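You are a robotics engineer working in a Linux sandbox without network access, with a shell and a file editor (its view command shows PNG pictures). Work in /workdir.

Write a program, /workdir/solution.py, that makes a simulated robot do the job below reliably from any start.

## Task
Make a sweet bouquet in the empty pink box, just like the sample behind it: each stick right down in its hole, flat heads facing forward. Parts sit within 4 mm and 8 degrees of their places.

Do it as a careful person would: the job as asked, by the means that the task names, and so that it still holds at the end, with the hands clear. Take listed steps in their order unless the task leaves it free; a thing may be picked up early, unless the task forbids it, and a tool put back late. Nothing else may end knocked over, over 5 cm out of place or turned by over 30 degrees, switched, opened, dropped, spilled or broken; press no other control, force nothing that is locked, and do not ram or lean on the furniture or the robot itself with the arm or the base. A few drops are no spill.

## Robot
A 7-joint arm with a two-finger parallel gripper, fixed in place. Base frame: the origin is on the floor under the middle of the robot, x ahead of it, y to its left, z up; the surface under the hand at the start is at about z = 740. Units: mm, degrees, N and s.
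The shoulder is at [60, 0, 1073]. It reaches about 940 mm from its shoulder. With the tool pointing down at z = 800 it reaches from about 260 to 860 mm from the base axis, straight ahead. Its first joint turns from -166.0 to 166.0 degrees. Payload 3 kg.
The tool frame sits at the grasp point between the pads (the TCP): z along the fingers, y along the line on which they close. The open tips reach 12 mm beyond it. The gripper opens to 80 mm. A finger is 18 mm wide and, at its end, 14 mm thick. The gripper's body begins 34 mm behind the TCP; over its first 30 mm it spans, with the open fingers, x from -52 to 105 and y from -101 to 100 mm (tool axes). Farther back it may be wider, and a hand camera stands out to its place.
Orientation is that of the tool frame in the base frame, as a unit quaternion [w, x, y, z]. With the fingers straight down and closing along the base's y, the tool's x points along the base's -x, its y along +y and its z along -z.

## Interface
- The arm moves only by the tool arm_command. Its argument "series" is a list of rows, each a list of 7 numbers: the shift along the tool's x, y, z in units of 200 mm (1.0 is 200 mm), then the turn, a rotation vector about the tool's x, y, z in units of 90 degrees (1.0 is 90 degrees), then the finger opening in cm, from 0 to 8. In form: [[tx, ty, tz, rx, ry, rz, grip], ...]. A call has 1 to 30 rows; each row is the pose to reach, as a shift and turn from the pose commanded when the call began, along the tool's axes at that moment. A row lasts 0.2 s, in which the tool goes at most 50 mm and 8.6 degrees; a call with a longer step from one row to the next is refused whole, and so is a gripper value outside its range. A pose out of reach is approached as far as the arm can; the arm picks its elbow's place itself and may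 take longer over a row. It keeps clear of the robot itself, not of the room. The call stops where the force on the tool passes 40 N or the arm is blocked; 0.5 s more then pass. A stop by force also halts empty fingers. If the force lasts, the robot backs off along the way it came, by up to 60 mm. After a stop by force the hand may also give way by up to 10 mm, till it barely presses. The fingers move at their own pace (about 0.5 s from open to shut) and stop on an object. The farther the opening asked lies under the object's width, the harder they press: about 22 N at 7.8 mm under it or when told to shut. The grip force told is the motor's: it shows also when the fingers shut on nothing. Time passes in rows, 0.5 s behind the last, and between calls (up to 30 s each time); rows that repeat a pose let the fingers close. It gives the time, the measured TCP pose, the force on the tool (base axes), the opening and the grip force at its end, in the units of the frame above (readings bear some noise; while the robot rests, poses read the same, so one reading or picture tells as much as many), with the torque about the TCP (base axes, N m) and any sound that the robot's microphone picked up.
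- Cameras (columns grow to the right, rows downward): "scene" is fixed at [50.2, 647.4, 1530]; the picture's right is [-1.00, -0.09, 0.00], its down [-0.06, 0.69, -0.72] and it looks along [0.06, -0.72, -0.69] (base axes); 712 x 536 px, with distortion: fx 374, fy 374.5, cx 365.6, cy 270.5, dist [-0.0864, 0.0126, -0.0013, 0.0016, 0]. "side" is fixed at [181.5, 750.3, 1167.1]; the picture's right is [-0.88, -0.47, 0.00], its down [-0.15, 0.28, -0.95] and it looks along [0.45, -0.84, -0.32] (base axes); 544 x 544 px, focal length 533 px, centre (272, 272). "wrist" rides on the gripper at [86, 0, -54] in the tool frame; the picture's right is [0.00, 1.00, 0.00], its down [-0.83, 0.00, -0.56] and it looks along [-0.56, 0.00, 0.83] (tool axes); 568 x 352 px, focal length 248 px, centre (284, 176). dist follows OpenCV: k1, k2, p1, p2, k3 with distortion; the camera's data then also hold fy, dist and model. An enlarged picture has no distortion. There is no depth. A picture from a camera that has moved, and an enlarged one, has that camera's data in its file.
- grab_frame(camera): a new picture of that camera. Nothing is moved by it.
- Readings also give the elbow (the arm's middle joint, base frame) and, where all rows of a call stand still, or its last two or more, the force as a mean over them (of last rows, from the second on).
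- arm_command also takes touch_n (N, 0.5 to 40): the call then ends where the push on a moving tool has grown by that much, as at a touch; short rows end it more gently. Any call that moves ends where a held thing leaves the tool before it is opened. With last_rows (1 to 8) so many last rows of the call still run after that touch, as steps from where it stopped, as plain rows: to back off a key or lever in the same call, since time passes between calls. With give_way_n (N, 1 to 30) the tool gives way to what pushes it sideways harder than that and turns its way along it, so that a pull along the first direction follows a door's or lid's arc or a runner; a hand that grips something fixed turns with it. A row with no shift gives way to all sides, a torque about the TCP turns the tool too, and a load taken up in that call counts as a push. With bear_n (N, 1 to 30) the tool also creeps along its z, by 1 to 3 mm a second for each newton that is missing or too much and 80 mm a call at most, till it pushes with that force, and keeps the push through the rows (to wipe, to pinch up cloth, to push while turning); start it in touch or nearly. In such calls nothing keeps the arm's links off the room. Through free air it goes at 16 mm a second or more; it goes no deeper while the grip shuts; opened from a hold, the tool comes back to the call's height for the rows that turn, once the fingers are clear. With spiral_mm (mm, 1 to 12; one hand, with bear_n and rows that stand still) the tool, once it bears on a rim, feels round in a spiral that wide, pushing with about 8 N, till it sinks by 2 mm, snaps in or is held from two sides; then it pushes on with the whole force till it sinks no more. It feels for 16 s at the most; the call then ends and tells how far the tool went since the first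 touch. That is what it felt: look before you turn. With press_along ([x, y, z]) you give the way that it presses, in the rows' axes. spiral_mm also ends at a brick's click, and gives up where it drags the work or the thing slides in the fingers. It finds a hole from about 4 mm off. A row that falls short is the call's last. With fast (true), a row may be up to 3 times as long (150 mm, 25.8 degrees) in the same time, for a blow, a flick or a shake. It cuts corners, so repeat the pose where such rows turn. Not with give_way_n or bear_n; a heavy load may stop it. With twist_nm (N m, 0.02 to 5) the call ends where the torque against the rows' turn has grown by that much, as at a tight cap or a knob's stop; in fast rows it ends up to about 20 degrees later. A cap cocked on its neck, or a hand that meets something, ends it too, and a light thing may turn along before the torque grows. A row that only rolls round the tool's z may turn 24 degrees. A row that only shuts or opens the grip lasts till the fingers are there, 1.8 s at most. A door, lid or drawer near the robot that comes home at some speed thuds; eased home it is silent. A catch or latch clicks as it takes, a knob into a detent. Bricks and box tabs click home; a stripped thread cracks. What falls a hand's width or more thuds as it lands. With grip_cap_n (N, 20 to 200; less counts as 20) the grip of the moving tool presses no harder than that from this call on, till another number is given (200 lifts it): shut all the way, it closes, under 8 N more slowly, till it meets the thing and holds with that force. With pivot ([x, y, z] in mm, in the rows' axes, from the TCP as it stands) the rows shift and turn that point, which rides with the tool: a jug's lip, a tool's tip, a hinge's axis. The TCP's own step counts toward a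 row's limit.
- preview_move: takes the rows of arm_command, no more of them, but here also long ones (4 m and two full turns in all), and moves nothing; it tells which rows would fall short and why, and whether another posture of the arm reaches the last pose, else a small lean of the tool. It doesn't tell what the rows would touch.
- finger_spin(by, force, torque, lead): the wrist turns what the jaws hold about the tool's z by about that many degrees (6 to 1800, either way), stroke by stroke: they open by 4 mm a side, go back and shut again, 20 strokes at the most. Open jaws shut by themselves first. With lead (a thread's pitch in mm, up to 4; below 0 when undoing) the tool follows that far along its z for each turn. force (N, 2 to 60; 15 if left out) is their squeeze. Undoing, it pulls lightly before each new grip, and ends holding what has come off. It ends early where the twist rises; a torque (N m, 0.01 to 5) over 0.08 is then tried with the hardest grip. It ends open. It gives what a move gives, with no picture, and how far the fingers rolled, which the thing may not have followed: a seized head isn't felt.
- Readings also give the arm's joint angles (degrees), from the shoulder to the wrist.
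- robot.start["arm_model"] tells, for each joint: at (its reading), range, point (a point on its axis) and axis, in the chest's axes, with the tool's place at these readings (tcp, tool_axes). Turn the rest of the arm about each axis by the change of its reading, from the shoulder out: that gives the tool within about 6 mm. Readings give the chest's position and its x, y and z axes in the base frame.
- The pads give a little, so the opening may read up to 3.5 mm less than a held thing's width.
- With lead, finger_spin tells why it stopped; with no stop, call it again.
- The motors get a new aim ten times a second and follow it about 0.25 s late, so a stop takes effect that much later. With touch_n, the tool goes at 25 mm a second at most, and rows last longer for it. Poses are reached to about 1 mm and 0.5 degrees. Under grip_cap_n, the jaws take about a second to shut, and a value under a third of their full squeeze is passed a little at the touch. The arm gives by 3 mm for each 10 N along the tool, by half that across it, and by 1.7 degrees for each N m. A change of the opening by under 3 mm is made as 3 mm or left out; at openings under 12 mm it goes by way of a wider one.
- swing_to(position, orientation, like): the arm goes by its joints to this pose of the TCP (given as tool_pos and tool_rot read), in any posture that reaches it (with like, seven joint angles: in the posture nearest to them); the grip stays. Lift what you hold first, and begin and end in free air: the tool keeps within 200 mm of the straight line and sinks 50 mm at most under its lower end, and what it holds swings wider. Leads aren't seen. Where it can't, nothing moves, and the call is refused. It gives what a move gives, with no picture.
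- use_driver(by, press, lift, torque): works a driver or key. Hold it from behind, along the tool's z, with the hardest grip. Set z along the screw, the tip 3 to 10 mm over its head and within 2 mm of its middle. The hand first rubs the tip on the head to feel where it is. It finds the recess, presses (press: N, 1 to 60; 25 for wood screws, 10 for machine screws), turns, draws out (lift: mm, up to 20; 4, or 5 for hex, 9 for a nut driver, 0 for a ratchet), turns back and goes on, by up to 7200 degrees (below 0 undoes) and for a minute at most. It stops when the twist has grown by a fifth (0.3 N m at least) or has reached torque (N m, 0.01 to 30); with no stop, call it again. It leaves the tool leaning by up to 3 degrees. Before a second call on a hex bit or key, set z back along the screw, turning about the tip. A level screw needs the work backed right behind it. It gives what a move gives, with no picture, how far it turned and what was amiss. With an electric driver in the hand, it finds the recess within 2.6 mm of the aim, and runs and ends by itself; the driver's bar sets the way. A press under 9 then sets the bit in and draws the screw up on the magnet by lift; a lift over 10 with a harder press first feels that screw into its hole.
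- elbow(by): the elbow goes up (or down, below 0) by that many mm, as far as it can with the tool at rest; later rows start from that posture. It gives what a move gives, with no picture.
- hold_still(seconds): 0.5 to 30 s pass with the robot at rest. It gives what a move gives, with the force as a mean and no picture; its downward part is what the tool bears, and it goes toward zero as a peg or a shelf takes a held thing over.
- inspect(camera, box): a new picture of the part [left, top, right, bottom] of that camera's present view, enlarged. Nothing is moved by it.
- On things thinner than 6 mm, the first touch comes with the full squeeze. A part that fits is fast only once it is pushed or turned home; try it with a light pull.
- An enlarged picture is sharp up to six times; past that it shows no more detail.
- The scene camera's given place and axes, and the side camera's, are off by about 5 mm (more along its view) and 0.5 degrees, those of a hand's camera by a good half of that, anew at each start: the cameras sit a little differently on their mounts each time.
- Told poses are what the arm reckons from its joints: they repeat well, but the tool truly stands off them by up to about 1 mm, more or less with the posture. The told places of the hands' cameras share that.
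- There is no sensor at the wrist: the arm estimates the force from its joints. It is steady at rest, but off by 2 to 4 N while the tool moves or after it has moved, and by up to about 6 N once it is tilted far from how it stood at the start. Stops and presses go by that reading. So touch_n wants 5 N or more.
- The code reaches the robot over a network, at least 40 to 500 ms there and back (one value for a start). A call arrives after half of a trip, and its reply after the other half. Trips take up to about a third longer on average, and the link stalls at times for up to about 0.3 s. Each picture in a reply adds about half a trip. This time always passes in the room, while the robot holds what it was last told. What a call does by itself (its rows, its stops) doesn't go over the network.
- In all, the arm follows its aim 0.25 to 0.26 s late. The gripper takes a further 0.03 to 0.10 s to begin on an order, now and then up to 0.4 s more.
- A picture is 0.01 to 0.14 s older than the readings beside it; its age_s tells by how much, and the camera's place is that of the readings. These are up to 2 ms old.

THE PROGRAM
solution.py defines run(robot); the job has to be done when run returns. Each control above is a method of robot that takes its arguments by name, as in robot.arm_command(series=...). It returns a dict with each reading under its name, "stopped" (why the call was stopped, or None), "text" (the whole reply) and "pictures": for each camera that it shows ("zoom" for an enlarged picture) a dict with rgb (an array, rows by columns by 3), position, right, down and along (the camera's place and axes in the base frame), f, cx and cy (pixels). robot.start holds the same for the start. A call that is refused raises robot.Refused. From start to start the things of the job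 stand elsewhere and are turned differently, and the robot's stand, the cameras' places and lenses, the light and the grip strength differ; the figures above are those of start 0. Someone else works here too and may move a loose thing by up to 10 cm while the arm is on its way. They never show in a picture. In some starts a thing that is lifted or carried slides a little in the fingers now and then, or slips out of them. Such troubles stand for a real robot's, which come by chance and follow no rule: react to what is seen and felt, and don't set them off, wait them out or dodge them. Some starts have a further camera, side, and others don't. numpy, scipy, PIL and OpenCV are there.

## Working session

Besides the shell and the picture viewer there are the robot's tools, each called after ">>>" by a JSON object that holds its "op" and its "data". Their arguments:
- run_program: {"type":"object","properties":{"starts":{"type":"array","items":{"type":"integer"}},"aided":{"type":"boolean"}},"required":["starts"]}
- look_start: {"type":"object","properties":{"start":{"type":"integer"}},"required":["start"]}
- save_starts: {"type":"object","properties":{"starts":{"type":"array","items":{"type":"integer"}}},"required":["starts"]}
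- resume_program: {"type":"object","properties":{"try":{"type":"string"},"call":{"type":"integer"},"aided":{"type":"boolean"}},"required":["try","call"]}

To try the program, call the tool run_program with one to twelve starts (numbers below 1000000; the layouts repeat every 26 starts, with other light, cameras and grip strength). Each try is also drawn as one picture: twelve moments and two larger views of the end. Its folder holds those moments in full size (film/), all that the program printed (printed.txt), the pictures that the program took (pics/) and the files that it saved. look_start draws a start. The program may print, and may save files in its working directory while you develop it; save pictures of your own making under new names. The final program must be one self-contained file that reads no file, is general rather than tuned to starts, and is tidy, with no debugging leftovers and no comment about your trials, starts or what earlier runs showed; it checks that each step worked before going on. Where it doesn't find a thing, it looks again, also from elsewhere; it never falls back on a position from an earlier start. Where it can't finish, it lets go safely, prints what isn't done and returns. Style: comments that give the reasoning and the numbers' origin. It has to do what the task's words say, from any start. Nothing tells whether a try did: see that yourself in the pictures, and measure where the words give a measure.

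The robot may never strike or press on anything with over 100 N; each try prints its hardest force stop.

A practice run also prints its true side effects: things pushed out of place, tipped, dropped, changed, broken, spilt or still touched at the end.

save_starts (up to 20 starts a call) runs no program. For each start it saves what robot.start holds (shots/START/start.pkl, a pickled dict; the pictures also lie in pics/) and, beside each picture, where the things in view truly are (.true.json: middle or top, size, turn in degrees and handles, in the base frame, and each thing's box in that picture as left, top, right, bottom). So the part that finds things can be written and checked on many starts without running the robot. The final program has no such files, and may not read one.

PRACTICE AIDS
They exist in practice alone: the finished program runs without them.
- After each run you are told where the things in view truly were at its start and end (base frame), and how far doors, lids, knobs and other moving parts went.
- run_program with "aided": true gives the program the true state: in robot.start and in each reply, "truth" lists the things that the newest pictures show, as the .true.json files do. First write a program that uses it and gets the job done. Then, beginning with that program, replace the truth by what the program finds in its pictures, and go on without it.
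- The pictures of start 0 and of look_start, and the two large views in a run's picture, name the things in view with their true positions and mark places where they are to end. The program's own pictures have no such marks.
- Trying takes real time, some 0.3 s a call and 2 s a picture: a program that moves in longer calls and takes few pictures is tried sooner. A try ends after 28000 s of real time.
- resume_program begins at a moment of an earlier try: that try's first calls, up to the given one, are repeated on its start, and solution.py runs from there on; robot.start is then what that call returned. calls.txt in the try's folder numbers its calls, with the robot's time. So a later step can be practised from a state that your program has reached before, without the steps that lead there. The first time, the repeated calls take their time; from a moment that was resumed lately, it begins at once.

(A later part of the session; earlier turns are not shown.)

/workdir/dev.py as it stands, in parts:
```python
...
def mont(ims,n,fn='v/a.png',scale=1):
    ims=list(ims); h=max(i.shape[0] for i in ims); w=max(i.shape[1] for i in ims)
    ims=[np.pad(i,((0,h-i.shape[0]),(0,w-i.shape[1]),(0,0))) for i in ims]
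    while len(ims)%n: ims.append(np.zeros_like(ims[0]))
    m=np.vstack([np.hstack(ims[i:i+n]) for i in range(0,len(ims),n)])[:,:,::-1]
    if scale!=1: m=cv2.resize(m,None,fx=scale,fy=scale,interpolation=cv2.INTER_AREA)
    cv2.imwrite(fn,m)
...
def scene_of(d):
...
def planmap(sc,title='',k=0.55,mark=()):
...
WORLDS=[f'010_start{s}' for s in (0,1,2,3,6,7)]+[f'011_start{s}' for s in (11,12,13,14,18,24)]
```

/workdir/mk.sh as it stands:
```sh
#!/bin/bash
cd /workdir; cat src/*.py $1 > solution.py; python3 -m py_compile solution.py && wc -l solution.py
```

```bash
cd /workdir && cat src/h_scene.py src/j_work.py
```

```text
# ---------------------------------------------------------------- what is known of the scene

class Scene:
    """The table and the things on it, as the pictures have shown them so far."""

    def __init__(self, model):
        self.model, self.table = model, None
        self.box, self.sample, self.stands = bouquet_box("box"), bouquet_box("sample"), []
        self.sweets = []        # those of the kit, wherever they are
        self.pattern = []       # those of the sample

    def holders(self):
        found = [holder for holder in (self.box, *self.stands, self.sample) if holder.pose is not None]
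        return found + [plinth(self.sample)] if self.sample.pose is not None else found

    def obstacles(self, without=(), also=()):
        sweets = [sweet for sweet in (*self.sweets, *self.pattern, *also) if sweet not in without]
        return Obstacles(self.model, self.table, self.holders(), sweets)

    def free_holes(self, holder):
        taken = {sweet.hole for sweet in self.sweets + self.pattern if sweet.holder is holder}
        return [hole for hole in range(len(holder.holes)) if hole not in taken]

    def wanted(self, hole):
        """The sample's sweet in a hole."""
        return next((sweet for sweet in self.pattern if sweet.hole == hole), None)

    def placed(self, sweet):
        return sweet.holder is self.box and str(sweet) == str(self.wanted(sweet.hole)) and not sweet.amiss

    def unfilled(self):
        filled = {sweet.hole for sweet in self.sweets if self.placed(sweet)}
        return sorted(sweet.hole for sweet in self.pattern if sweet.hole not in filled)

    def kit(self):
        """The sweets that may be moved: those of the sample's sorts that are not in place yet."""
        sorts = {str(self.wanted(hole)) for hole in self.unfilled()}
        return [sweet for sweet in self.sweets if str(sweet) in sorts and not self.placed(sweet)]

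    def refit_holder(self, holder, views, reaches=(4, 2, 1.5), **options):
        """Fits a block anew, with the sweets in it; leaves it as it was if it does not fit."""
        before = holder.pose
        if fit_holder(holder, views, reaches, self.free_holes(holder), **options) < 0.25:
            holder.pose = before
            return False
        for sweet in self.sweets:
            if sweet.holder is holder:
                sweet.pose = holder.pose @ inverse(before) @ sweet.pose
        return True

    def find_box(self, views):
        """Other white patches (the card, the sample) have no holes: the box's are 0.2 to 0.5 darker."""
        places = [snap_to_holes(self.box, place, views)
                  for place in search_holder(self.box, views, self.table.z + self.box.size[2])]
        contrasts = [np.percentile(hole_contrast(self.box, place, views), 70) for place in places]
        self.box.pose = places[int(np.argmax(contrasts))] if max(contrasts, default=0) > 0.1 else None
        if self.box.pose is not None and not self.refit_holder(self.box, views, (8, 4, 2)):
            self.box.pose = None

    def find_stands(self, views):
        """A stand is nearly square, so only the fit of its rims tells which way it lies."""
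        for place in search_holder(stand(), views, self.table.z + stand().size[2]):
            if self.table.inside(place[:3, 3]) > 50 and all(other.distance(place[:3, 3]) > 50 for other in self.holders()):
                blocks = stand(), stand()
                for block, yaw in zip(blocks, (0, 90)):
                    block.pose = snap_to_holes(block, place @ pose(turn(yaw * EZ)), views)
                shares = [fit_holder(block, views, (4, 2, 1.5)) for block in blocks]
                if max(shares) > 0.25:
                    self.stands.append(blocks[int(np.argmax(shares))])

    def clear_views(self, sweet, views):
        """The views that show the most of a sweet, eight at the most, and their blind spots."""
        rated = []
        for view in views:
            if view.frames(sweet.pose[:3, 3], 10):
                blind = blind_spots(view, sweet, self.sweets + self.pattern, self.holders())
                rated.append((colour_share(sweet, [view], [blind])[1] * view.scale(sweet.pose[:3, 3]), view, blind))
        rated = sorted(rated, key=lambda entry: -entry[0])[:8]
        return [entry[1] for entry in rated], [entry[2] for entry in rated]

    def lying_flat(self, sweet):
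        """The pose near a sweet's in which it lies flat on the table or a block, if there is one."""
        middle, up = sweet.pose[:3, 3], sweet.pose[:3, 2]
        levels = [self.table.z] + [holder.pose[2, 3] for holder in self.holders()]
        gaps = np.array(levels) + sweet.kind.half[1] - middle[2]
        gap = gaps[np.abs(gaps).argmin()]
        if abs(gap) < 3 and sweet.kind is BALL:
            return shifted(sweet.pose, gap * EZ)
        if abs(gap) < 3 and abs(up[2]) < 0.04 and abs(sweet.pose[2, 1]) > 0.96:
            return frame_of(up * (1, 1, 0), sweet.pose[2, 1] * EZ, middle + gap * EZ)
        return None

    def refit(self, sweet, views, blinds, loosely=False):
        """Fits a sweet within what its support leaves free. Gives how well it fits, from 0
        to 1 (true ones score over 0.3), or None if too little of it is in view."""
        if colour_share(sweet, views, blinds)[1] < 0.4:
            return None
        if sweet.holder:        # the fit is loose by 2 degrees, about the hole's middle
            anchor = sweet.holder.pose @ sweet.holder.holes[sweet.hole] @ pose(pos=-HOLE_DEPTH / 2 * EZ)
            outline, stick = fit_sweet(sweet, views, blinds, anchor, (0.7, 0.7, 1, 1.5, 1.5, 20))
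            return outline * colour_share(sweet, views, blinds)[0]
        leeway = (10, 10, 10, 15, 15, 15) if loosely else (4, 4, 1, 1.5, 1.5, 5)
        outline, stick = fit_sweet(sweet, views, blinds, pose(pos=sweet.pose[:3, 3]), leeway)
        flat = self.lying_flat(sweet)
        if flat is not None:
            sweet.pose, tilt = flat, 2 if sweet.kind is BALL else 0.2
            fit_sweet(sweet, views, blinds, pose(pos=flat[:3, 3]), (4, 4, 0.1, tilt, tilt, 5), (2.5, 2))
        return outline * colour_share(sweet, views, blinds)[0] * min(1, 0.3 + stick)

    def rate(self, sweet, views):
        """Fits a sweet that is only supposed so far, from other beginnings too if need be."""
        views, blinds = self.clear_views(sweet, views)
        slides = [] if sweet.holder else [pose(pos=side * sweet.kind.half[2] / 2 * EZ) for side in (-1, 1)]
        spins = [] if sweet.kind is BALL else [pose(turn(angle * EZ)) for angle in (-50, 50, 90)]
        best = (0, sweet.pose)
        for place in sweet.pose @ np.array([np.eye(4), *slides, *spins]):
            sweet.pose = place
            if best[0] < 0.45 and colour_share(sweet, views, blinds)[0] > 0.3:
                quality = self.refit(sweet, views, blinds, loosely=True) or 0
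                best = max(best, (quality, sweet.pose), key=lambda entry: entry[0])
        sweet.pose = best[1]
        return best[0]

    def admit(self, supposed, views, into):
        """Takes up the supposed sweets that fit and have their place to themselves, best first."""
        def crowded(sweet):
            return any(np.linalg.norm((sweet.pose - other.pose)[:3, 3]) < (22 if alike(sweet.colour, other.colour) else 10)
                       or sweet.holder and (sweet.holder, sweet.hole) == (other.holder, other.hole)
                       for other in self.sweets + self.pattern)

        rated = [(self.rate(sweet, views), sweet) for sweet in supposed if not crowded(sweet)]
        for quality, sweet in sorted(rated, key=lambda entry: -entry[0]):
            sweet.quality = quality
            if quality > 0.25 and not crowded(sweet):
                into.append(sweet)

    def read_holes(self, holder, views, into):
        """Supposes each sort in each free hole. Sweets that are known hide others, so it
        is done till nothing more turns up."""
        count = -1
        while count < len(into):
            count = len(into)
            supposed = [Sweet(kind, colour, holder.seat(hole, kind), holder, hole)
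                        for hole in self.free_holes(holder) for kind, colour in SORTS]
            self.admit([sweet for sweet in supposed if colour_share(sweet, views)[0] > 0.2], views, into)

    def find_strays(self, views):
        heads = []
        for colour, middle in stray_heads(views, self.sweets + self.pattern, self.holders(), self.table):
            if all(other != colour or np.linalg.norm(middle - place) > 15 for other, place in heads):
                heads.append((colour, middle))
        supposed = [Sweet(kind, colour, frame_of(-stick_direction(kind, middle, views, self.table), EZ, middle))
                    for colour, middle in heads for kind in KINDS if colour in kind.colours]
        self.admit(supposed, views, self.sweets)

    def find_sweets(self, views):
        """Keeps the known sweets that are still in their places and looks for the others."""
        for sweet in list(self.sweets):
            quality = self.refit(sweet, *self.clear_views(sweet, views))
            if quality is not None and quality < 0.2:
                self.sweets.remove(sweet)
        for _ in range(2):
            for holder in (self.box, *self.stands):
                self.read_holes(holder, views, self.sweets)
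            self.find_strays(views)

    def lacking(self, load=None):
        """The sorts of the sample of which the kit has shown too few."""
        held = [load.sweet] if load else []
        wanted, found = (Counter(map(str, sweets)) for sweets in (self.pattern, self.sweets + held))
        return list(wanted - found)


class Unfinished(Exception):
    """The job cannot be carried on."""


class Surprise(Exception):
    """Something is not as the scene has it."""


class Surveyor:
    """Takes the camera about and keeps the scene up to date."""

    def __init__(self, robot):
        self.robot, self.arm, self.camera = robot, Arm(robot), Camera()
        self.scene = Scene(self.arm.model)

    def picture(self, target=None, width=None):
        """The wrist camera's whole view, or so many mm of it round a target."""
        if target is None:
            return View(self.robot.grab_frame(camera="wrist")["pictures"]["wrist"], self.camera, self.arm.width(), self.arm.load)
        whole = self.robot.start["pictures"]["wrist"]
        size = np.array(whole["rgb"].shape[1::-1])
        local = carry(inverse(self.arm.measured() @ MOUNT), target)
        half = size / 2 * np.clip(width * whole["f"] / local[2] / size[0], 1 / 6, 1)
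        middle = np.clip((whole["cx"], whole["cy"]) + whole["f"] * local[:2] / local[2], half, size - half)
        box = np.rint(np.r_[middle - half, middle + half]).astype(int).tolist()
        return View(self.robot.inspect(camera="wrist", box=box)["pictures"]["zoom"], self.camera, self.arm.width(), self.arm.load)

    def travel(self, goal, obstacles):
        """Goes to a pose by a clear way; False if there is none."""
        way = find_way(self.arm, obstacles, self.arm.aim, goal, self.arm.span(), self.arm.load)
        for station in way or []:
            if not self.arm.move(station):
                if self.arm.reading["stopped"]:
                    raise Surprise(f"the arm was stopped on its way ({self.arm.reading['stopped']})")
                return False
        return way is not None

    def look(self, target, distance, direction=EZ, width=None):
        """A list with one view of the target, or with none if the camera cannot get there."""
        obstacles = self.scene.obstacles()
        for tool in view_poses(self.arm, obstacles, target, distance, unit(direction), self.arm.span())[:12:3]:
            if self.travel(tool, obstacles):
                return [self.picture(target, width) if width else self.picture()]
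        return []

    def look_round(self, target, distance, width, count, first=0, slant=30):
        """Views of a target from evenly spread sides."""
        bearings = heading(-target) + first + (np.arange(count) - (count - 1) / 2) * 360 / max(count, 3)
        return [view for bearing in bearings
                for view in self.look(target, distance, turn(bearing * EZ) @ turn(slant * EY) @ EZ, width)]

    def first_look(self):
        """Nothing is known of the room yet but that the way back toward the base is free. From
        there, three views of 98 degrees each, 50 apart, show the table and its walls."""
        views = [View(self.robot.start["pictures"]["wrist"], self.camera, self.arm.width())]
        outward = self.arm.aim[:3, 3] * (1, 1, 0)
        place = 330 * unit(outward) + (TABLE_Z + 380) * EZ
        self.arm.move(pose(self.arm.aim[:3, :3], place))
        for aside in (-50, 0, 50):
            self.arm.move(pose(turn((heading(outward) + aside) * EZ) @ DOWN, place))
            views.append(self.picture())
        self.scene.table = Table(views, TABLE_Z)
        if not self.scene.table.found:
            raise Unfinished("the table was not found")
        return views

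    def tour(self, attempt):
        """Views from above of the table round the box, every 190 mm; each attempt has its
        own places and goes farther. From 430 mm the hand passes over all that is not yet known."""
        table, box = self.scene.table, self.scene.box
        middle = 650 * unit(self.arm.aim[:3, 3] * (1, 1, 0)) if box.pose is None else box.pose[:3, 3] * (1, 1, 0)
        steps = 190 * (np.arange(-4, 5) + 0.5 * (attempt % 2))
        around = lattice(steps + 63 * (attempt // 2), steps, [0]) @ table.axes.T
        targets = middle + around[np.linalg.norm(around, axis=1) < 450 + 100 * attempt] + table.z * EZ
        radius = np.linalg.norm(targets[:, :2], axis=1)
        wanted = (radius > 420) & (radius < 950) & (table.inside(targets) > 60) & (table.pillar_distance(targets) > -80)
        targets, views = list(targets[wanted]), []
        while targets:
            target = targets.pop(int(np.argmin(np.linalg.norm(targets - self.arm.aim[:3, 3], axis=1))))
            views += self.look(target, 430)
        return views

    def calibrate(self, views):
        """The box's holes, seen from all sides, tell how the camera really sits."""
        box = self.scene.box
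        close = self.look_round(box.pose[:3, 3], 290, 340, 4)
        if self.scene.refit_holder(box, views + close, (4, 2, 1.5, 1.5), calibrate=True):
            self.scene.table.z = box.pose[2, 3] - box.size[2]
        return close

    def read_sample(self, views):
        scene, sample = self.scene, self.scene.sample
        search_sample(sample, views, scene.table.z + PLINTH_HEIGHT + sample.size[2], scene.box)
        if sample.pose is None:
            return []
        middle, close = carry(sample.pose, 50 * EZ), []
        for aside in (-25, 25):
            close += self.look(middle, 330, sample.pose[:3, :3] @ turn(aside * EY) @ (0, -0.6, 1), 420)
        scene.pattern.clear()
        scene.refit_holder(sample, views + close, (8, 4, 2))
        scene.read_holes(sample, views + close, scene.pattern)
        return close

    def survey(self):
        """Finds all that the job needs, looking again from elsewhere for what is lacking."""
        scene = self.scene
        first = scene.table is None
        views = self.first_look() if first else []
        for attempt in range(4):
            if first and scene.box.pose is None:
                scene.find_box(views)
            views += self.tour(attempt)
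            if first:
                scene.table = Table(views, scene.table.z)
            for holder in (scene.box, *scene.stands):
                if holder.pose is not None and not scene.refit_holder(holder, views, (6, 3, 1.5)):
                    holder.pose = None
            scene.stands = [block for block in scene.stands if block.pose is not None]
            scene.sweets = [sweet for sweet in scene.sweets if not sweet.holder or sweet.holder.pose is not None]
            if scene.box.pose is None:
                scene.find_box(views)
            if scene.box.pose is None:
                continue
            if not self.camera.calibrated:
                views += self.calibrate(views)
                self.camera.calibrated = True
            scene.find_stands(views)
            if first and (attempt or scene.free_holes(scene.sample)):
                views += self.read_sample(views)
            scene.table.set_pillars(scene.holders())
            scene.find_sweets(views)
            for sweet in [sweet for sweet in scene.sweets if not sweet.holder and not sweet.seen_close]:
                middle = carry(sweet.pose, sweet.kind.tip / 3)
                views += self.look_round(middle, 250, 300, 2, 90 * attempt, 25)
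                scene.refit(sweet, *scene.clear_views(sweet, views), loosely=True)
                sweet.seen_close = True
            if scene.lacking(self.arm.load):
                scene.find_sweets(views)
            if not scene.lacking(self.arm.load) and not scene.free_holes(scene.sample):
                return views
        if scene.box.pose is None or not scene.pattern:
            raise Unfinished("the empty box or the sample was not found")
        return views


# ---------------------------------------------------------------- making the moves

TOUCH = 6.0         # N; the reading wanders by up to 4 N while the arm moves


def log(*words):  # DEV
    print(*[np.round(w, 1) if isinstance(w, (float, np.ndarray, np.floating)) else w for w in words])  # DEV


def difference(a, b):
    """How far two poses are apart, in mm and in degrees."""
    return np.linalg.norm((a - b)[:3, 3]), np.linalg.norm(turn_of(a[:3, :3].T @ b[:3, :3]))


class Worker(Surveyor):
    """Takes and places the sweets, and checks each step by eye and by touch."""

    def __init__(self, robot):
        super().__init__(robot)
        self.planner = Planner(self.arm, self.scene)

    def confirm(self, view, holder=None):
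        """Holds a new view against the scene, and fits the block at hand anew."""
        scene = self.scene
        for sweet in scene.sweets:
            if view.frames(sweet.pose[:3, 3], -15) and view.scale(sweet.pose[:3, 3]) > 0.8:
                blind = blind_spots(view, sweet, scene.sweets + scene.pattern, scene.holders())
                share, seen = colour_share(sweet, [view], [blind])
                if seen > 0.6 and share < 0.25:
                    raise Surprise(f"a {sweet} is no longer where it was")
        if holder:
            before = holder.pose  # DEV
            fits = scene.refit_holder(holder, [view])
            log("   holder", fits, (holder.pose - before)[:2, 3], difference(holder.pose, before)[1])  # DEV
            return fits

    def sight(self, sweet, view):
        """Fits a sweet anew to one view; tells how well, or None if it is hidden."""
        scene = self.scene
        return scene.refit(sweet, [view], [blind_spots(view, sweet, scene.sweets + scene.pattern, scene.holders())])

    def check_load(self, view):
        """Finds how the held sweet lies in the hand. The pads fix its place between them;
        it may have slid along them or turned, most easily about their line of closing."""
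        arm, load = self.arm, self.arm.load
        sweet = load.sweet
        sweet.pose = view.tool @ load.grip
        anchor = pose(view.tool[:3, :3], sweet.pose[:3, 3])
        fit = fit_sweet(sweet, [view], [cv2.dilate(view.fingers, disc(3))], anchor, (2, 0.4, 2, 4, 6, 4))
        grip = inverse(view.tool) @ sweet.pose
        log("   load", np.array(fit) * 100, "head", (grip - load.grip)[:3, 3], "turn", turn_of(grip[:3, :3] @ load.grip[:3, :3].T),  # DEV
            "tip", carry(grip, sweet.kind.tip) - carry(load.grip, sweet.kind.tip), "w", arm.width())  # DEV
        load.grip = grip

    def take(self, move):
        arm, scene, sweet = self.arm, self.scene, move.sweet
        arm.grip(move.width + 2 * GAP)
        if not self.travel(backed(sweet.pose @ move.hold, HOVER), scene.obstacles()):
            self.planner.failed.append(sweet.pose @ move.hold)
            raise Surprise(f"the hand did not get to a {sweet}")
        view, before = self.picture(), sweet.pose
        self.confirm(view, sweet.holder)
        quality = self.sight(sweet, view)
        log("   sight", quality and quality * 100, (sweet.pose - before)[:3, 3], difference(sweet.pose, before)[1])  # DEV
        if quality is not None and quality < 0.2:
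            raise Surprise(f"a {sweet} is not as it was")
        tool = sweet.pose @ move.hold
        arm.move(backed(tool, HOVER))
        there = arm.move(tool, touch_n=TOUCH + 2)
        if not there and difference(arm.aim, tool)[0] > 2.5:
            log("   stop", arm.reading["stopped"], difference(arm.aim, tool)[0])  # DEV
            arm.move(backed(tool, HOVER))
            self.planner.failed.append(tool)
            raise Surprise(f"the fingers met something on their way to a {sweet}")
        arm.grip(0)
        log("   shut", there, arm.width(), move.width, np.array(arm.reading["contact_force"]), (arm.measured() - tool)[:3, 3])  # DEV
        if abs(arm.width() - move.width + 1) > 5:
            arm.grip(max(arm.width(), move.width) + 2 * GAP)
            arm.move(backed(tool, HOVER))
            self.planner.failed.append(tool)
            raise Surprise(f"the fingers did not close on a {sweet} as they should")
        scene.sweets.remove(sweet)
        arm.load = Load(sweet, inverse(arm.measured()) @ sweet.pose)
        sweet.holder = sweet.hole = None
        if not arm.move(shifted(arm.aim, move.out), step=15):
            raise Surprise(f"a {sweet} did not come up ({arm.reading['stopped']})")
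        self.check_load(self.picture())

    def put(self, move):
        arm, scene, spot, load = self.arm, self.scene, move.spot, self.arm.load
        sweet, holder = load.sweet, spot.holder
        if not self.travel(shifted(spot.pose, spot.out) @ inverse(load.grip), scene.obstacles()):
            raise Surprise(f"the hand did not get there with a {sweet}")
        seat, axis = spot.pose, unit(spot.out)
        in_holder = holder and inverse(holder.pose) @ seat
        for attempt in range(4):
            view = self.picture()
            self.check_load(view)
            self.confirm(view, holder)
            seat = holder.pose @ in_holder if holder else seat
            arm.move(shifted(seat, spot.out) @ inverse(load.grip))
            arm.move(shifted(seat, -2.5 * axis) @ inverse(load.grip), touch_n=TOUCH)
            short = (arm.measured() @ load.grip - seat)[:3, 3] @ axis
            log("   down", short, arm.reading["stopped"], np.array(arm.reading["contact_force"]))  # DEV
            if short < 3:
                break
            arm.move(shifted(seat, spot.out) @ inverse(load.grip), step=15)
        else:
            raise Surprise(f"a {sweet} did not go into its hole")
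        arm.load = None
        arm.grip(arm.width() + 2 * GAP + 2)
        sweet.pose, sweet.holder, sweet.hole = seat, holder, spot.hole
        scene.sweets.append(sweet)
        arm.move(backed(arm.aim, HOVER), step=15)
        quality = self.sight(sweet, self.picture())
        off = inverse(seat) @ sweet.pose
        log("   seat", quality and quality * 100, off[:3, 3], turn_of(off[:3, :3]))  # DEV
        if holder is not scene.box:
            self.planner.detours[str(sweet)] += 1

    def work(self):
        self.survey()
        for _ in range(60):
            move = self.planner.next_move()
            if move is None:
                break
            log(describe(move))  # DEV
            if not self.arm.load:
                self.take(move)
            self.put(move)
```

```bash
cd /workdir && cat src/i_plan.py; cat plansim.py
```

```text
# ---------------------------------------------------------------- planning the moves

GAP = 4.0           # between each pad and the head while the open hand comes or goes
HOVER = 60.0        # the hand stops and looks this far back from a sweet
DRAW = HOLE_DEPTH + 14      # out of a hole, to where the tip can be seen over it
DETOUR = 6.0        # what a second pick costs, against 9 for the least room allowed


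class Grips:
    """Ways to hold a sweet: tool poses in its frame, the widths held and what each costs."""

    def __init__(self, holds, widths, costs):
        self.holds, self.widths, self.costs = np.array(holds), np.array(widths), np.array(costs)

    def __len__(self):
        return len(self.costs)

    def __getitem__(self, index):
        return Grips(self.holds[index], self.widths[index], self.costs[index])

    def best(self, extra, count=None):
        """Those that stay possible with extra costs, the cheapest first."""
        costs = self.costs + extra
        return Grips(self.holds, self.widths, costs)[np.argsort(costs)[:np.isfinite(costs).sum()][:count]]


def grip_choices(kind):
    """Yields the way back from the head, the line of closing, the TCP, the width and the cost.
    A grip on the flat faces from above is best, as it squares the head in the pads."""
    x, y, z = 2 * kind.half
    if kind is BALL:
        for about, tilt, roll in itertools.product(range(0, 360, 30), range(0, 121, 15), range(0, 180, 30)):
            rot = turn(about * EZ) @ turn(tilt * EY) @ turn(roll * EZ)
            if tilt or not about:
                yield rot[:, 2], rot[:, 1], 5 * rot[:, 2], x, tilt / 30
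        return
    for tilt, depth in itertools.product(range(-90, 91, 15), (3, 9)):
        back = turn(tilt * EY) @ EZ
        if depth < kind.half[2] / 2:
            yield back, EY, depth * back, y, abs(tilt) / 30
    for tilt in range(-135, 136, 15):
        back = turn(tilt * EX) @ EZ
        # flush: the finger's lowest corner (12 ahead, 9 aside) stays 1.5 mm short of the far face
        flush = np.sign(back[1]) * (12 * abs(back[1]) + 9 * abs(back[2]) - y / 2 + 1.5) * EY
        for place, cost in [(3 * back, 1.5)] + [(flush, 2.5)] * (abs(tilt) >= 30):
            cost += abs(tilt) / 30
            for about in (0, -25, 25, -50, 50) if kind is SWIRL else (0,):      # a disc has many diameters
                rot = turn(about * EY)
                yield rot @ back, rot @ EX, rot @ place + 7 * (kind is STAR) * EZ, x, cost + abs(about) / 25
            for side in (-1, 1) * (kind is TOFFEE and 45 <= abs(tilt)):         # lengthwise, beside the stick
                rot = turn(90 * EY)
                yield rot @ back, EZ, rot @ place + 14.5 * side * EX, z, cost + 6


@functools.cache
def grips_of(kind):
    """Each choice with the camera on either side, unless the hand itself would meet the sweet."""
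    grips = Grips(*zip(*[(frame_of(-back, side * closing, place), width, cost)
                         for back, closing, place, width, cost in grip_choices(kind) for side in (1, -1)]))
    room = np.min([hand_to_balls(backed(grips.holds, by), grips.widths + 2 * GAP, kind.body) for by in (0, 15, 30)], 0)
    return grips[room > 1]


def tightness(room):
    """The cost of little room: none from 8 mm on, and no way under what is needed."""
    return np.where(room < NEED, np.inf, np.maximum(8 - room, 0) ** 2 / 4)


def leaning(tools):
    """The cost of a tool far from upright; level is the most that the table allows."""
    lean = angle_between(tools[:, :3, 2], -EZ)
    return np.where(lean > 92, np.inf, np.maximum(lean - 45, 0) / 15)


class Spot:
    """A place for a sweet, with the way out of it."""

    def __init__(self, place, holder=None, hole=None, cost=0.0):
        self.pose, self.holder, self.hole, self.cost = place, holder, hole, cost
        self.out = DRAW * (place[:3, 2] if holder else EZ)


class Move:
    """One sweet's trip: how it is held and lifted, and where it goes."""

    def __init__(self, sweet, hold, width, out, spot, cost):
        self.sweet, self.hold, self.width, self.out, self.spot, self.cost = sweet, hold, width, out, spot, cost


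def rate_grips(obstacles, grips, places, outs):
    """What it costs to use grips at places: the open hand comes in along its fingers, and
    the shut hand goes the way out (or the same in reverse). Infinite where it cannot."""
    tools = places @ grips.holds
    costs, tight = leaning(tools), np.zeros(len(grips))
    stages = [(backed(tools, by), 2 * GAP) for by in (0, HOVER / 3, HOVER * 2 / 3, HOVER)]
    stages += [(shifted(tools, share * outs), 0) for share in (0.5, 1)]
    for poses, gap in stages:
        alive = np.isfinite(costs + tight)
        if alive.any():
            room = obstacles.hand_room(poses[alive], grips.widths[alive] + gap)
            tight[alive] = np.maximum(tight[alive], tightness(room)) + 0.1 * tightness(room)
    first = np.zeros((len(grips), 7))
    for stage in (0, 3, 5):
        alive = np.isfinite(costs + tight)
        if alive.any():
            room, q = obstacles.arm_room(stages[stage][0][alive])
            first[alive] = q if stage == 0 else first[alive]
            costs[alive] += tightness(room) / 3 + np.where(np.abs(q - first[alive]).max(1) < 40, 0, np.inf)
    return costs + tight


def way_out(sweet, obstacles):
    """How a sweet is lifted: out of its hole, or as nearly straight up as takes it away from
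    all that it touches. None if something lies on it."""
    if sweet.holder:
        ways = (sweet.holder.pose @ sweet.holder.holes[sweet.hole])[None, :3, 2]
    else:
        ways = [EZ] + [turn(about * EZ) @ turn(slant * EY) @ EZ for slant in (25, 50) for about in range(0, 360, 45)]
    body = sweet.body()[sweet.kind.body[:, 2] > HOLE_DEPTH + 4 - sweet.kind.reach] if sweet.holder else sweet.body()
    for way in ways:
        room = obstacles.to_all(body[:, :3] + span(0, DRAW, 3)[:, None, None] * way) - body[:, 3]
        if (room > np.minimum(room[0], 1) - 2).all():       # a brush of 2 mm is within what is known
            return DRAW * way
    return None


def costs_at(spots, grips, obstacles):
    """For each spot, the least that any of the grips costs there."""
    if not spots or not len(grips):
        return np.full(len(spots), np.inf)
    spot, grip = lattice(range(len(spots)), range(len(grips))).T
    places, outs = np.array([one.pose for one in spots]), np.array([one.out for one in spots])
    return (grips.costs[grip] + rate_grips(obstacles, grips[grip], places[spot], outs[spot])).reshape(len(spots), -1).min(1)


def priced(spots, costs):
    for spot, cost in zip(spots, costs):
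        spot.cost = cost
    return [spot for spot in spots if np.isfinite(spot.cost)]


def cheapest_moves(sweet, picks, out, spots, obstacles):
    """Pairs of grip and spot are tried in the order of the least that they could cost, till
    no cheaper one is to be had."""
    if not spots or not len(picks):
        return []
    grip, spot = lattice(range(len(picks)), range(len(spots))).T
    places, outs, extras = (np.array([getattr(one, name) for one in spots])[spot] for name in ("pose", "out", "cost"))
    known = picks.costs[grip] + extras
    least = known + leaning(places @ picks.holds[grip])
    order, moves = np.argsort(least)[:min(np.isfinite(least).sum(), 3000)], []
    for batch in np.split(order, range(150, len(order), 150)):
        if not len(batch) or len(moves) > 3 and moves[0].cost < least[batch[0]] + 1.5:
            break
        costs = known[batch] + rate_grips(obstacles, picks[grip[batch]], places[batch], outs[batch])
        moves += [Move(sweet, picks.holds[grip[i]], picks.widths[grip[i]], out, spots[spot[i]], cost)
                  for i, cost in zip(batch, costs) if np.isfinite(cost)]
        moves.sort(key=lambda move: move.cost)
    return moves[:8]


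class Lane:
    """The room that the hand and a sweet need for one pick."""

    def __init__(self, sweet, hold, width):
        tool = sweet.pose @ hold
        self.tools = np.array([backed(tool, by) for by in (0, 30, HOVER)] + [shifted(tool, DRAW * EZ)])
        self.openings = np.full(len(self.tools), width + 2 * GAP)
        lifted = sweet.body()[:, :3] + span(8, DRAW, 4)[:, None, None] * EZ
        self.swept = cKDTree(lifted.reshape(-1, 3))
        self.links = cKDTree(carry(self.tools, LAST_LINK).reshape(-1, 3))

    def blocked_by(self, kind, place):
        body = np.c_[carry(place, kind.body[:, :3]), kind.body[:, 3]]
        return (hand_to_balls(self.tools, self.openings, body).min() < 5
                or self.swept.query(body[:, :3])[0].min() < 4 or self.links.query(body[:, :3])[0].min() < 65)


class Planner:
    """Chooses the next move. The box is filled row by row from its lowest sweets to its
    tallest, so that the hand always passes over what is in it already."""

    def __init__(self, arm, scene):
        self.arm, self.scene = arm, scene
        self.failed = []            # tool poses at which a grip has failed
        self.detours = Counter()    # by sort: how often one was put somewhere else than the box
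        self.given_up = set()       # holes of the box

    def picks(self, sweet, obstacles):
        """The grips by which a sweet can be taken from where it is, and its way out."""
        if self.arm.load:
            return Grips([inverse(self.arm.load.grip)], [self.arm.width()], [0.0]), None
        grips, out = grips_of(sweet.kind), way_out(sweet, obstacles)
        if out is None:
            return grips[:0], out
        extra, tools = rate_grips(obstacles, grips, sweet.pose, out), sweet.pose @ grips.holds
        for tool in self.failed:
            extra += 4 * (np.abs(carry(tools, 40 * np.eye(3)) - carry(tool, 40 * np.eye(3))).max((1, 2)) < 20)
        return grips.best(extra, 120), out

    def seats(self, sweet, holder, holes, obstacles):
        """In the box a flat head faces forward, with either face; elsewhere it may turn freely."""
        kind = sweet.kind
        spins = range(0, 360, 180 if holder is self.scene.box and kind is not BALL else 30)
        above = kind.body[kind.body[:, 2] > HOLE_DEPTH + 5 - kind.reach]
        spots = [Spot(holder.seat(hole, kind) @ pose(turn(spin * EZ)), holder, hole) for hole in holes for spin in spins
                 if hole in self.scene.free_holes(holder) or (holder, hole) == (sweet.holder, sweet.hole)]
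        return [spot for spot in spots if (obstacles.to_all(
            carry(spot.pose, above[:, :3]) + np.array([0, 0.5, 1])[:, None, None] * spot.out) - above[:, 3]).min() > 0]

    def goals(self, sweet, holes, obstacles):
        return self.seats(sweet, self.scene.box, [hole for hole in holes if str(self.scene.wanted(hole)) == str(sweet)], obstacles)

    def stand_spots(self, sweet, goals, obstacles):
        """Holes of the stands in which a sweet can be taken anew, by a grip that suits a goal.
        One that is only put aside has no goal yet, and any plain grip will do."""
        spots = [spot for block in self.scene.stands for spot in self.seats(sweet, block, range(len(block.holes)), obstacles)]
        grips = grips_of(sweet.kind).best(0, 60)
        grips = grips.best(np.min([rate_grips(obstacles, grips, goal.pose, goal.out) for goal in goals] or [0], 0), 8)
        costs = costs_at(spots, grips, obstacles)
        return priced(spots, (costs if goals else np.minimum(costs, DETOUR)) + DETOUR * (1 + self.detours[str(sweet)] / 2))

    def table_spots(self, sweet, obstacles):
        """Places where a sweet can lie in the open and be taken from beyond its head, by a
        hand that leans 45 degrees, and so leans no more than that when it has righted it."""
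        table, kind = self.scene.table, sweet.kind
        heads = lattice(np.arange(-800, 801, 60), np.arange(-800, 801, 60), [table.z + kind.half[1] + 1])
        radius = np.linalg.norm(heads[:, :2], axis=1)
        heads = heads[(radius > 380) & (radius < 760) & (table.inside(heads) > 100)]
        around = lattice(span(-120, 120, 30), span(-120, 120, 30), [45])
        heads = heads[obstacles.to_all(heads[:, None] + around, 40).min(1) > 25]
        heads = heads[np.argsort(np.linalg.norm(heads - self.scene.box.pose[:3, 3], axis=1))[:12:2]]
        spots = [Spot(frame_of(turn(yaw * EZ) @ EX, face * EZ, head))
                 for head in heads for yaw in range(0, 360, 30) for face in (-1, 1)]
        spots = [spot for spot in spots if table.inside(carry(spot.pose, kind.tip)) > 30
                 and obstacles.sweet_room(kind, shifted(spot.pose, 20 * EZ)[None])[0] > 15]
        grips = grips_of(kind)
        grips = grips[(np.abs(grips.holds[:, 0, 1]) > 0.99) & (np.abs(np.abs(grips.holds[:, 1, 2]) - 0.707) < 0.01)
                      & (grips.holds[:, 2, 2] < 0)]
        return priced(spots, costs_at(spots, grips, obstacles) + DETOUR * (2 + self.detours[str(sweet)]))

    def passable(self, move):
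        """Whether the arm has a way to the sweet, and with it to its spot."""
        arm, sweet = self.arm, move.sweet
        start = arm.aim if arm.load else shifted(sweet.pose @ move.hold, move.out)
        goal = shifted(move.spot.pose @ move.hold, move.spot.out)
        load = Load(sweet, inverse(move.hold))
        if find_way(arm, self.scene.obstacles([sweet]), start, goal, move.width, load) is None:
            return False
        hover = backed(sweet.pose @ move.hold, HOVER)
        return arm.load or find_way(arm, self.scene.obstacles(), arm.aim, hover, move.width + 2 * GAP) is not None

    def first_passable(self, moves):
        return next((move for move in sorted(moves, key=lambda move: move.cost)[:12] if self.passable(move)), None)

    def route(self, sweets, holes, lane=None, aside=False, only_easy=False):
        """A move that takes one of the sweets toward one of the box's holes: straight there if
        that is easy, else by way of a stand or of the open table, for a better grip. With
        `aside` it is enough that the sweet leaves its place. It is not put down in `lane`."""
        def moves_to(spots, sweet, picks, out, obstacles):
            spots = [spot for spot in spots if not (lane and lane.blocked_by(sweet.kind, spot.pose))]
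            return cheapest_moves(sweet, picks, out, spots, obstacles)

        cases, moves = [], []
        for sweet in sweets:
            obstacles = self.scene.obstacles([sweet])
            goals = self.goals(sweet, holes, obstacles)
            picks, out = self.picks(sweet, obstacles) if goals or aside else ([], None)
            if len(picks):
                cases.append((goals, (sweet, picks, out, obstacles)))
                direct = moves_to(*cases[-1][:1], *cases[-1][1])
                moves += direct
                easy = self.first_passable(move for move in direct if move.cost < 1.5 * DETOUR)
                if easy:
                    return easy
        if only_easy:
            return None
        for goals, case in cases:
            if min((move.cost for move in moves), default=np.inf) > 2.5 * DETOUR or case is cases[0][1]:
                moves += moves_to(self.stand_spots(case[0], goals, case[3]), *case)
        for _, case in cases:
            if min((move.cost for move in moves), default=np.inf) > 3 * DETOUR and not case[0].holder:
                moves += moves_to(self.table_spots(case[0], case[3]), *case)
        return self.first_passable(moves)

    def unblock(self, sweets, holes):
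        """A move that takes another sweet out of the way of the pick that the fewest block."""
        scene, options = self.scene, []
        for sweet in sweets:
            movable = [other for other in scene.kit() if other is not sweet]
            picks, _ = self.picks(sweet, scene.obstacles([sweet, *movable]))
            for hold, width, cost in itertools.islice(zip(picks.holds, picks.widths, picks.costs), 12):
                lane = Lane(sweet, hold, width)
                blockers = [other for other in movable if lane.blocked_by(other.kind, other.pose)]
                options.append((cost + DETOUR * len(blockers), lane, blockers))
        for _, lane, blockers in sorted((option for option in options if option[2]), key=lambda option: option[0])[:4]:
            move = self.route(blockers, holes, lane, aside=True)
            if move:
                return move
        return None

    def later(self, holes):
        """The obstacles as they will be when these holes are filled and the kit is gone."""
        box = self.scene.box
        filled = [Sweet(one.kind, one.colour, box.seat(one.hole, one.kind)) for one in self.scene.pattern if one.hole in holes]
        return self.scene.obstacles(self.scene.kit(), filled)

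    def shut_in(self, sweet, rows):
        """Whether the sweets that go into the box before it would make a sweet hard to take."""
        if self.scene.box.distance(sweet.pose[:3, 3]) > 200:
            return False
        last = max(i for i, row in enumerate(rows) if str(sweet) in [str(self.scene.wanted(hole)) for hole in row])
        now, then = (self.picks(sweet, self.later(holes))[0].costs.min(initial=99) for holes in ([], sum(rows[:last + 1], [])))
        return then > max(now + 3, DETOUR)

    def rows(self):
        """The holes still to be filled, row by row. The front row may come last if the hand
        can still get at it then: in the stand its sweets are hemmed in by taller ones."""
        box = self.scene.box
        holes = [hole for hole in self.scene.unfilled() if hole not in self.given_up]
        rows = [list(row) for _, row in itertools.groupby(holes, key=lambda hole: box.holes[hole, 1, 3])]
        if len(rows) > 1 and rows[0] == [0]:
            kind = self.scene.wanted(0).kind
            if costs_at([Spot(box.seat(0, kind), box)], grips_of(kind), self.later(holes[1:]))[0] < 1.5 * DETOUR:
                rows.append(rows.pop(0))
        return rows

    def next_move(self):
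        """The move to make now, or None if there is nothing more that can be done."""
        while rows := self.rows():
            def needed(holes):
                sorts = {str(self.scene.wanted(hole)) for hole in holes}
                return sorted((sweet for sweet in self.scene.kit() if str(sweet) in sorts), key=lambda sweet: bool(sweet.holder))

            now = rows[0] + [0] * (rows[-1] == [0])
            if self.arm.load:
                return self.route([self.arm.load.sweet], now, aside=True)
            urgent = [sweet for sweet in needed(sum(rows, [])) if not sweet.holder and self.shut_in(sweet, rows)]
            move = urgent and (self.route(urgent, now, aside=True) or self.unblock(urgent, now))
            move = move or rows[0] != now and self.route(needed([0]), [0], only_easy=True)
            move = move or self.route(needed(rows[0]), rows[0]) or self.unblock(needed(rows[0]), now)
            if move:
                return move
            self.given_up.update(rows[0])
        return None
import sys; sys.path.insert(0,'/workdir')
from dev import *
class R: pass
def desc(m):
    t0=m.sweet.pose@m.hold; t1=m.spot.pose@m.hold
    c=np.abs(m.hold[:3,1]); fam='ball' if m.sweet.kind is BALL else 'face' if c[1]>.9 else 'long' if c[2]>.9 else 'edge'
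    src='loose' if not m.sweet.holder else m.sweet.holder.name
    return f"{str(m.sweet):13s} {src:5s}->{m.spot.holder.name if m.spot.holder else 'table':5s} {m.spot.hole} {fam} tilt {angle_between(m.hold[:3,2],-EZ):.0f} lean {angle_between(t0[:3,2],-EZ):.0f},{angle_between(t1[:3,2],-EZ):.0f} cost {m.cost:.1f}"
def sim(d,verbose=True):
    sc,W=scene_of(d); r=R(); r.start=W['start']; arm=Arm(r); arm.aim=W['aim']
    sc.sweets=[s for s in sc.sweets if not(s.colour=='yellow' and s.quality<.35)]
    if d.endswith('24'):
        sc.sweets.append(Sweet(BOW,'pink',frame_of([-.8,.55,.15],[.1,-.2,1]))); b=sc.sweets[-1]; b.pose[:3,3]+=np.array([253,775,749])-centre(b)
    P=Planner(arm,sc); T=time.time(); n=0; log=[]
    while n<40:
        t=time.time()
        m=P.next_move()
        if not m: break
        log.append(desc(m)+f' {time.time()-t:.1f}s'); n+=1
        s=m.sweet; s.pose,s.holder,s.hole=m.spot.pose,m.spot.holder,m.spot.hole
        if s.holder is not sc.box: P.detours[str(s)]+=1
        arm.aim=backed(s.pose@m.hold,HOVER)
    if sc.unfilled(): log.append(f'STUCK {sc.unfilled()} '+str([(str(s),s.holder and s.holder.name,s.pose[:3,3],len(P.picks(s,sc.obstacles([s]))[0])) for s in sc.kit()]))
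    print('==',d,n,'moves',round(time.time()-T),'s')
    for l in log:
        if verbose or 'STUCK' in l or '->box' not in l or float(l.split('cost ')[1].split()[0])>9: print('  ',l)
if __name__=='__main__':
    for d in sys.argv[2:]: sim(d,sys.argv[1]=='v')
```

```bash
cd /workdir && cat dev.py exp_work.py exp_survey.py evalfit.py; ls runs
```

```text
import glob,pickle,sys,time
src=''.join(open(f).read() for f in sorted(glob.glob('/workdir/src/*.py')))
open('/workdir/lib.py','w').write(src)
from lib import *
import lib
np.set_printoptions(precision=1,suppress=True,linewidth=170)
def mont(ims,n,fn='v/a.png',scale=1):
    ims=list(ims); h=max(i.shape[0] for i in ims); w=max(i.shape[1] for i in ims)
    ims=[np.pad(i,((0,h-i.shape[0]),(0,w-i.shape[1]),(0,0))) for i in ims]
    while len(ims)%n: ims.append(np.zeros_like(ims[0]))
    m=np.vstack([np.hstack(ims[i:i+n]) for i in range(0,len(ims),n)])[:,:,::-1]
    if scale!=1: m=cv2.resize(m,None,fx=scale,fy=scale,interpolation=cv2.INTER_AREA)
    cv2.imwrite(fn,m)
PAL=dict(wood=(90,70,40),dark=(40,20,20),white=(220,220,220),gold=(200,150,0),yellow=(255,255,0),red=(255,0,0),pink=(255,130,200),purple=(140,0,220),blue=(0,80,255),green=(0,200,0),orange=(255,120,0))
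def labels(v):
    im=np.zeros_like(v.rgb)
    for k,c in PAL.items(): im[v.mask(k)>0]=c
    im[v.hidden>0]=im[v.hidden>0]//2+np.array([0,60,60],np.uint8)
    return im
def load8(s):
    st,out=pickle.load(open(f'runs/008_start{s}/survey.pkl','rb'))
    cam=Camera(); return st,cam,[View(o[3],cam,80) for o in out]

def draw(v,sweets,k=2,im=None):
    im=cv2.resize(v.rgb if im is None else im,None,fx=k,fy=k,interpolation=cv2.INTER_CUBIC)
    for s in sweets:
        if not v.frames(s.pose[:3,3],120): continue
        P,n=head_outline(v,s)
        for p in v.project(carry(s.pose,np.r_[P,span(-s.kind.reach+(30 if s.holder else 0),-s.kind.neck,6)[:,None]*EZ])): cv2.circle(im,tuple(int(c) for c in np.clip((p+.5)*k-.5,-9999,9999).round()),1,(0,255,255),-1)
    return im
def crop(v,s,half=36,size=240,im=None):
    k=size/(2*half*v.scale(s.pose[:3,3])); big=draw(v,[s],k,im); p=((v.project(s.pose[:3,3])+.5)*k).astype(int)
    big=np.pad(big,((size,size),(size,size),(0,0))); return big[p[1]+size//2:p[1]+size//2+size,p[0]+size//2:p[0]+size//2+size]

def loadw(d,views=True):
    W=pickle.load(open(f'runs/{d}/world.pkl','rb')); cam=Camera(); cam.wood=W['wood']; cam.error=W['error']; cam.calibrated=True
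    return W,cam,[View(p,cam,o) for p,o in W['pics']] if views else None

import json
def truth(s):
    th={}
    for f in glob.glob(f'/workdir/shots/{s}/pics/*.true.json'):
        for t in json.load(open(f))['things']: th[(t['name'],tuple(t['centre']))]=t
    return list(th.values())
def centre(s): return carry(s.pose,(s.kind.half[2]-s.kind.reach)/2*EZ)
def scene_of(d):
    W=pickle.load(open(f'/workdir/runs/{d}/world.pkl','rb')); sc=Scene(Kinematics(W['start']))
    t=Table.__new__(Table); t.z=W['z']; t.edges=W['edges']; t.walls=[e for e in t.edges if e[1]>0]; t.pillars=W['pillars']
    t.axes=np.c_[t.edges[1][0],t.edges[3][0],EZ]
    t.to_pillar=t.STEP*(ndimage.distance_transform_edt(1-t.pillars)-ndimage.distance_transform_edt(t.pillars)); sc.table=t
    H=[]
    for n,p in W['holders']:
        h={'box':sc.box,'sample':sc.sample}.get(n) or stand(); h.pose=p; H.append(h)
        if n=='stand': sc.stands.append(h)
    K={k.name:k for k in KINDS}
    for k,c,p,h,hole,q in W['sweets']:
        s=Sweet(K[k],c,p,None if h is None else H[h],hole); s.quality=q
        (sc.pattern if s.holder is sc.sample else sc.sweets).append(s)
    return sc,W
def check(d):
    sc,W=scene_of(d); T=truth(int(d.split('start')[1])%26); out=[]
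    for s in sc.sweets:
        t=min([t for t in T if t['name'].startswith(s.kind.name)],key=lambda t:np.linalg.norm(t['centre']-centre(s)),default=None)
        e=np.linalg.norm(t['centre']-centre(s)) if t else 999
        if s.colour!='purple' and (e>2 or not s.holder): out.append(f"{s}{'' if s.holder else '*'} {e:.1f} q{s.quality:.2f}")
    print(d,'z',round(W['z'],1),'; '.join(out))

def planmap(sc,title='',k=0.55,mark=()):
    c=sc.box.pose[:3,3]; A=sc.table.axes; ax=max([s*A[:,i] for i in (0,1) for s in (1,-1)],key=lambda v:v@c); ay=np.cross(EZ,ax)
    H,Wd=int(820*k),int(1100*k); y0=c@ay
    def px(p): p=np.asarray(p,float); return np.stack([Wd/2-(p@ay-y0)*k,(1050-p@ax)*k],-1)
    u,v=np.meshgrid(np.arange(Wd),np.arange(H)); P=((Wd/2-u)/k+y0)[...,None]*ay+(1050-v/k)[...,None]*ax+sc.table.z*EZ
    im=np.full((H,Wd,3),(200,170,120),np.uint8); im[sc.table.inside(P)<0]=(90,90,90); im[sc.table.pillar_distance(P)<0]=(60,60,60)
    r=np.linalg.norm(P[...,:2],axis=-1); im[np.abs(r-860)<1.2]=(255,255,255)
    for h in sc.holders()[::-1]: cv2.fillConvexPoly(im,cv2.convexHull(px(h.corners()).astype(np.int32)),{'white':(250,240,240),'dark':(80,50,40),'wood':(160,130,90)}[h.shade])
    for q in px(carry(sc.box.pose,sc.box.holes[:,:3,3])): cv2.circle(im,tuple(q.astype(int)),1,(0,0,0),-1)
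    for s in sorted(sc.sweets+sc.pattern,key=lambda s:s.pose[2,3]):
        cv2.line(im,tuple(px(s.pose[:3,3]).astype(int)),tuple(px(carry(s.pose,s.kind.tip)).astype(int)),(255,255,255),2)
        for part in s.kind.parts: cv2.fillConvexPoly(im,cv2.convexHull(px(carry(s.pose,part)).astype(np.int32)),PAL[s.colour])
        if s in mark: cv2.circle(im,tuple(px(s.pose[:3,3]).astype(int)),22,(0,0,0),1)
    cv2.putText(im,title,(5,H-8),0,.7,(0,0,0),2); return im
WORLDS=[f'010_start{s}' for s in (0,1,2,3,6,7)]+[f'011_start{s}' for s in (11,12,13,14,18,24)]

import pickle,time,traceback
def describe(m):
    t0=m.sweet.pose@m.hold; t1=m.spot.pose@m.hold
    c=np.abs(m.hold[:3,1]); fam='ball' if m.sweet.kind is BALL else 'face' if c[1]>.9 else 'long' if c[2]>.9 else 'edge'
    src='loose' if not m.sweet.holder else m.sweet.holder.name
    return f"{m.sweet} {src}->{m.spot.holder.name if m.spot.holder else 'table'} {m.spot.hole} {fam} tilt {angle_between(m.hold[:3,2],-EZ):.0f} lean {angle_between(t0[:3,2],-EZ):.0f},{angle_between(t1[:3,2],-EZ):.0f} cost {m.cost:.1f} pic {len(PICS)}"
PICS=[]
def dump(S,name,robot,pics):
    sc=S.scene
    def H(h): return None if h is None else sc.holders().index(h)
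    pickle.dump(dict(start=robot.start,pics=pics,error=S.camera.error,wood=S.camera.wood,z=sc.table.z,edges=sc.table.edges,pillars=sc.table.pillars,
        holders=[(h.name,h.pose) for h in sc.holders()],sweets=[(s.kind.name,s.colour,s.pose,H(s.holder),s.hole,s.quality) for s in sc.sweets+sc.pattern],aim=S.arm.aim,reading=S.arm.reading),open(name,'wb'))
def run(robot):
    import sys,io
    t0=time.time(); out=sys.stdout; sys.stdout=open('log.txt','w',buffering=1)
    S=Worker(robot); init=View.__init__
    def keep(self,picture,camera,opening,load=None):
        init(self,picture,camera,opening,load); PICS.append((picture,opening))
    View.__init__=keep
    survey=S.survey
    def first(*a,**k):
        r=survey(*a,**k)
        if not hasattr(S,'dumped'): S.dumped=1; dump(S,'world.pkl',robot,list(PICS))
        return r
    S.survey=first
    err=''
    try: S.work()
    except Exception as e: print(traceback.format_exc()); err=repr(e)
    sys.stdout=out
    print('t',round(time.time()-t0),'pics',len(PICS),'unfilled',S.scene.unfilled(),err)
    dump(S,'end.pkl',robot,PICS)

import pickle,time
def run(robot):
    t0=time.time()
    S=Surveyor(robot); pics=[]
    init=View.__init__
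    def keep(self,picture,camera,opening):
        init(self,picture,camera,opening); pics.append((picture,opening))
    View.__init__=keep
    try:
        S.survey()
    except Exception as e:
        import traceback; print(traceback.format_exc()[-900:])
    sc=S.scene
    print('t',round(time.time()-t0),'pics',len(pics),'stands',len(sc.stands),'sweets',len(sc.sweets),'pattern',len(sc.pattern),sc.lacking())
    def H(h): return None if h is None else sc.holders().index(h)
    pickle.dump(dict(start=robot.start,pics=pics,error=S.camera.error,wood=S.camera.wood,z=sc.table.z,edges=sc.table.edges,pillars=sc.table.pillars,
        holders=[(h.name,h.pose) for h in sc.holders()],sweets=[(s.kind.name,s.colour,s.pose,H(s.holder),s.hole,s.quality) for s in sc.sweets+sc.pattern],aim=S.arm.aim,reading=S.arm.reading),open('world.pkl','wb'))
import sys; sys.path.insert(0,'/workdir')
from dev import *
# single hover views of run 012 against the truth, then multi-view fits of the surveys
sc,W=scene_of('012_start0'); E=pickle.load(open('runs/012_start0/end.pkl','rb')); cam=Camera(); cam.wood=E['wood']; cam.error=E['error']
T=truth(0); ims=[]
for i in (26,30,34,38,42,46,50,54,62,66):
    v=View(E['pics'][i][0],cam,E['pics'][i][1]); tgt=carry(v.tool,(0,0,63.))
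    s=min(sc.sweets,key=lambda s:np.linalg.norm(s.pose[:3,3]-tgt)); t=min(T,key=lambda t:np.linalg.norm(t['centre']-centre(s)))
    b=s.pose
    if s.holder: sc.refit_holder(s.holder,[v])
    q=sc.refit(s,[v],[blind_spots(v,s,sc.sweets+sc.pattern,sc.holders())])
    print(i,s,'q',round(q,2),'err',centre(s)-t['centre'],'yaw',[round(wrap(heading(p[:3,0])-t['yaw'],180),1) for p in (b,s.pose)] if s.kind is not BALL else '')
    ims.append(crop(v,s,36,300)); sc.sweets.remove(s)
mont(ims,5)
for d in sys.argv[1:]:
    sc,W=scene_of(d); _,cam,views=loadw(d); T=truth(int(d.split('start')[1])%26); E=[];Y=[];Q=[]
    for s in sc.sweets:
        if s.colour=='purple' or s.quality<.33: continue
        q=sc.refit(s,*sc.clear_views(s,views),loosely=True); t=min([t for t in T if t['name'].startswith(s.kind.name)],key=lambda t:np.linalg.norm(t['centre']-centre(s)))
        E.append(centre(s)-t['centre']); Q.append(q)
        if s.kind is not BALL and s.holder: Y.append(wrap(heading(s.pose[:3,0])-t['yaw'],180))
    print(d,'bias',np.mean(E,0),'sd',np.std(E,0),'yaw',np.array(Y),'q',np.round(100*np.sort(Q)[[0,1,2,len(Q)//2]]))
002_start1
004_start14
005_start3
006_start14
007_start14
008_start0
008_start1
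008_start2
008_start3
008_start4
008_start5
008_start6
008_start7
008_start8
009_start0
009_start2
009_start7
010_start0
010_start1
010_start2
010_start3
010_start6
010_start7
011_start11
011_start12
011_start13
011_start14
011_start18
011_start24
012_start0
```

```bash
cd /workdir && sed -i 's/def keep(self,picture,camera,opening):/def keep(self,picture,camera,opening,load=None):/; s/init(self,picture,camera,opening); pics/init(self,picture,camera,opening,load); pics/' exp_survey.py && ./mk.sh exp_survey.py && cat > t.py <<'E'
from dev import *
mont([planmap(scene_of(d)[0],d[4:],k=0.45) for d in WORLDS],4,'v/a.png')
E
OMP_NUM_THREADS=1 python3 t.py
```

```text
1980 solution.py
```

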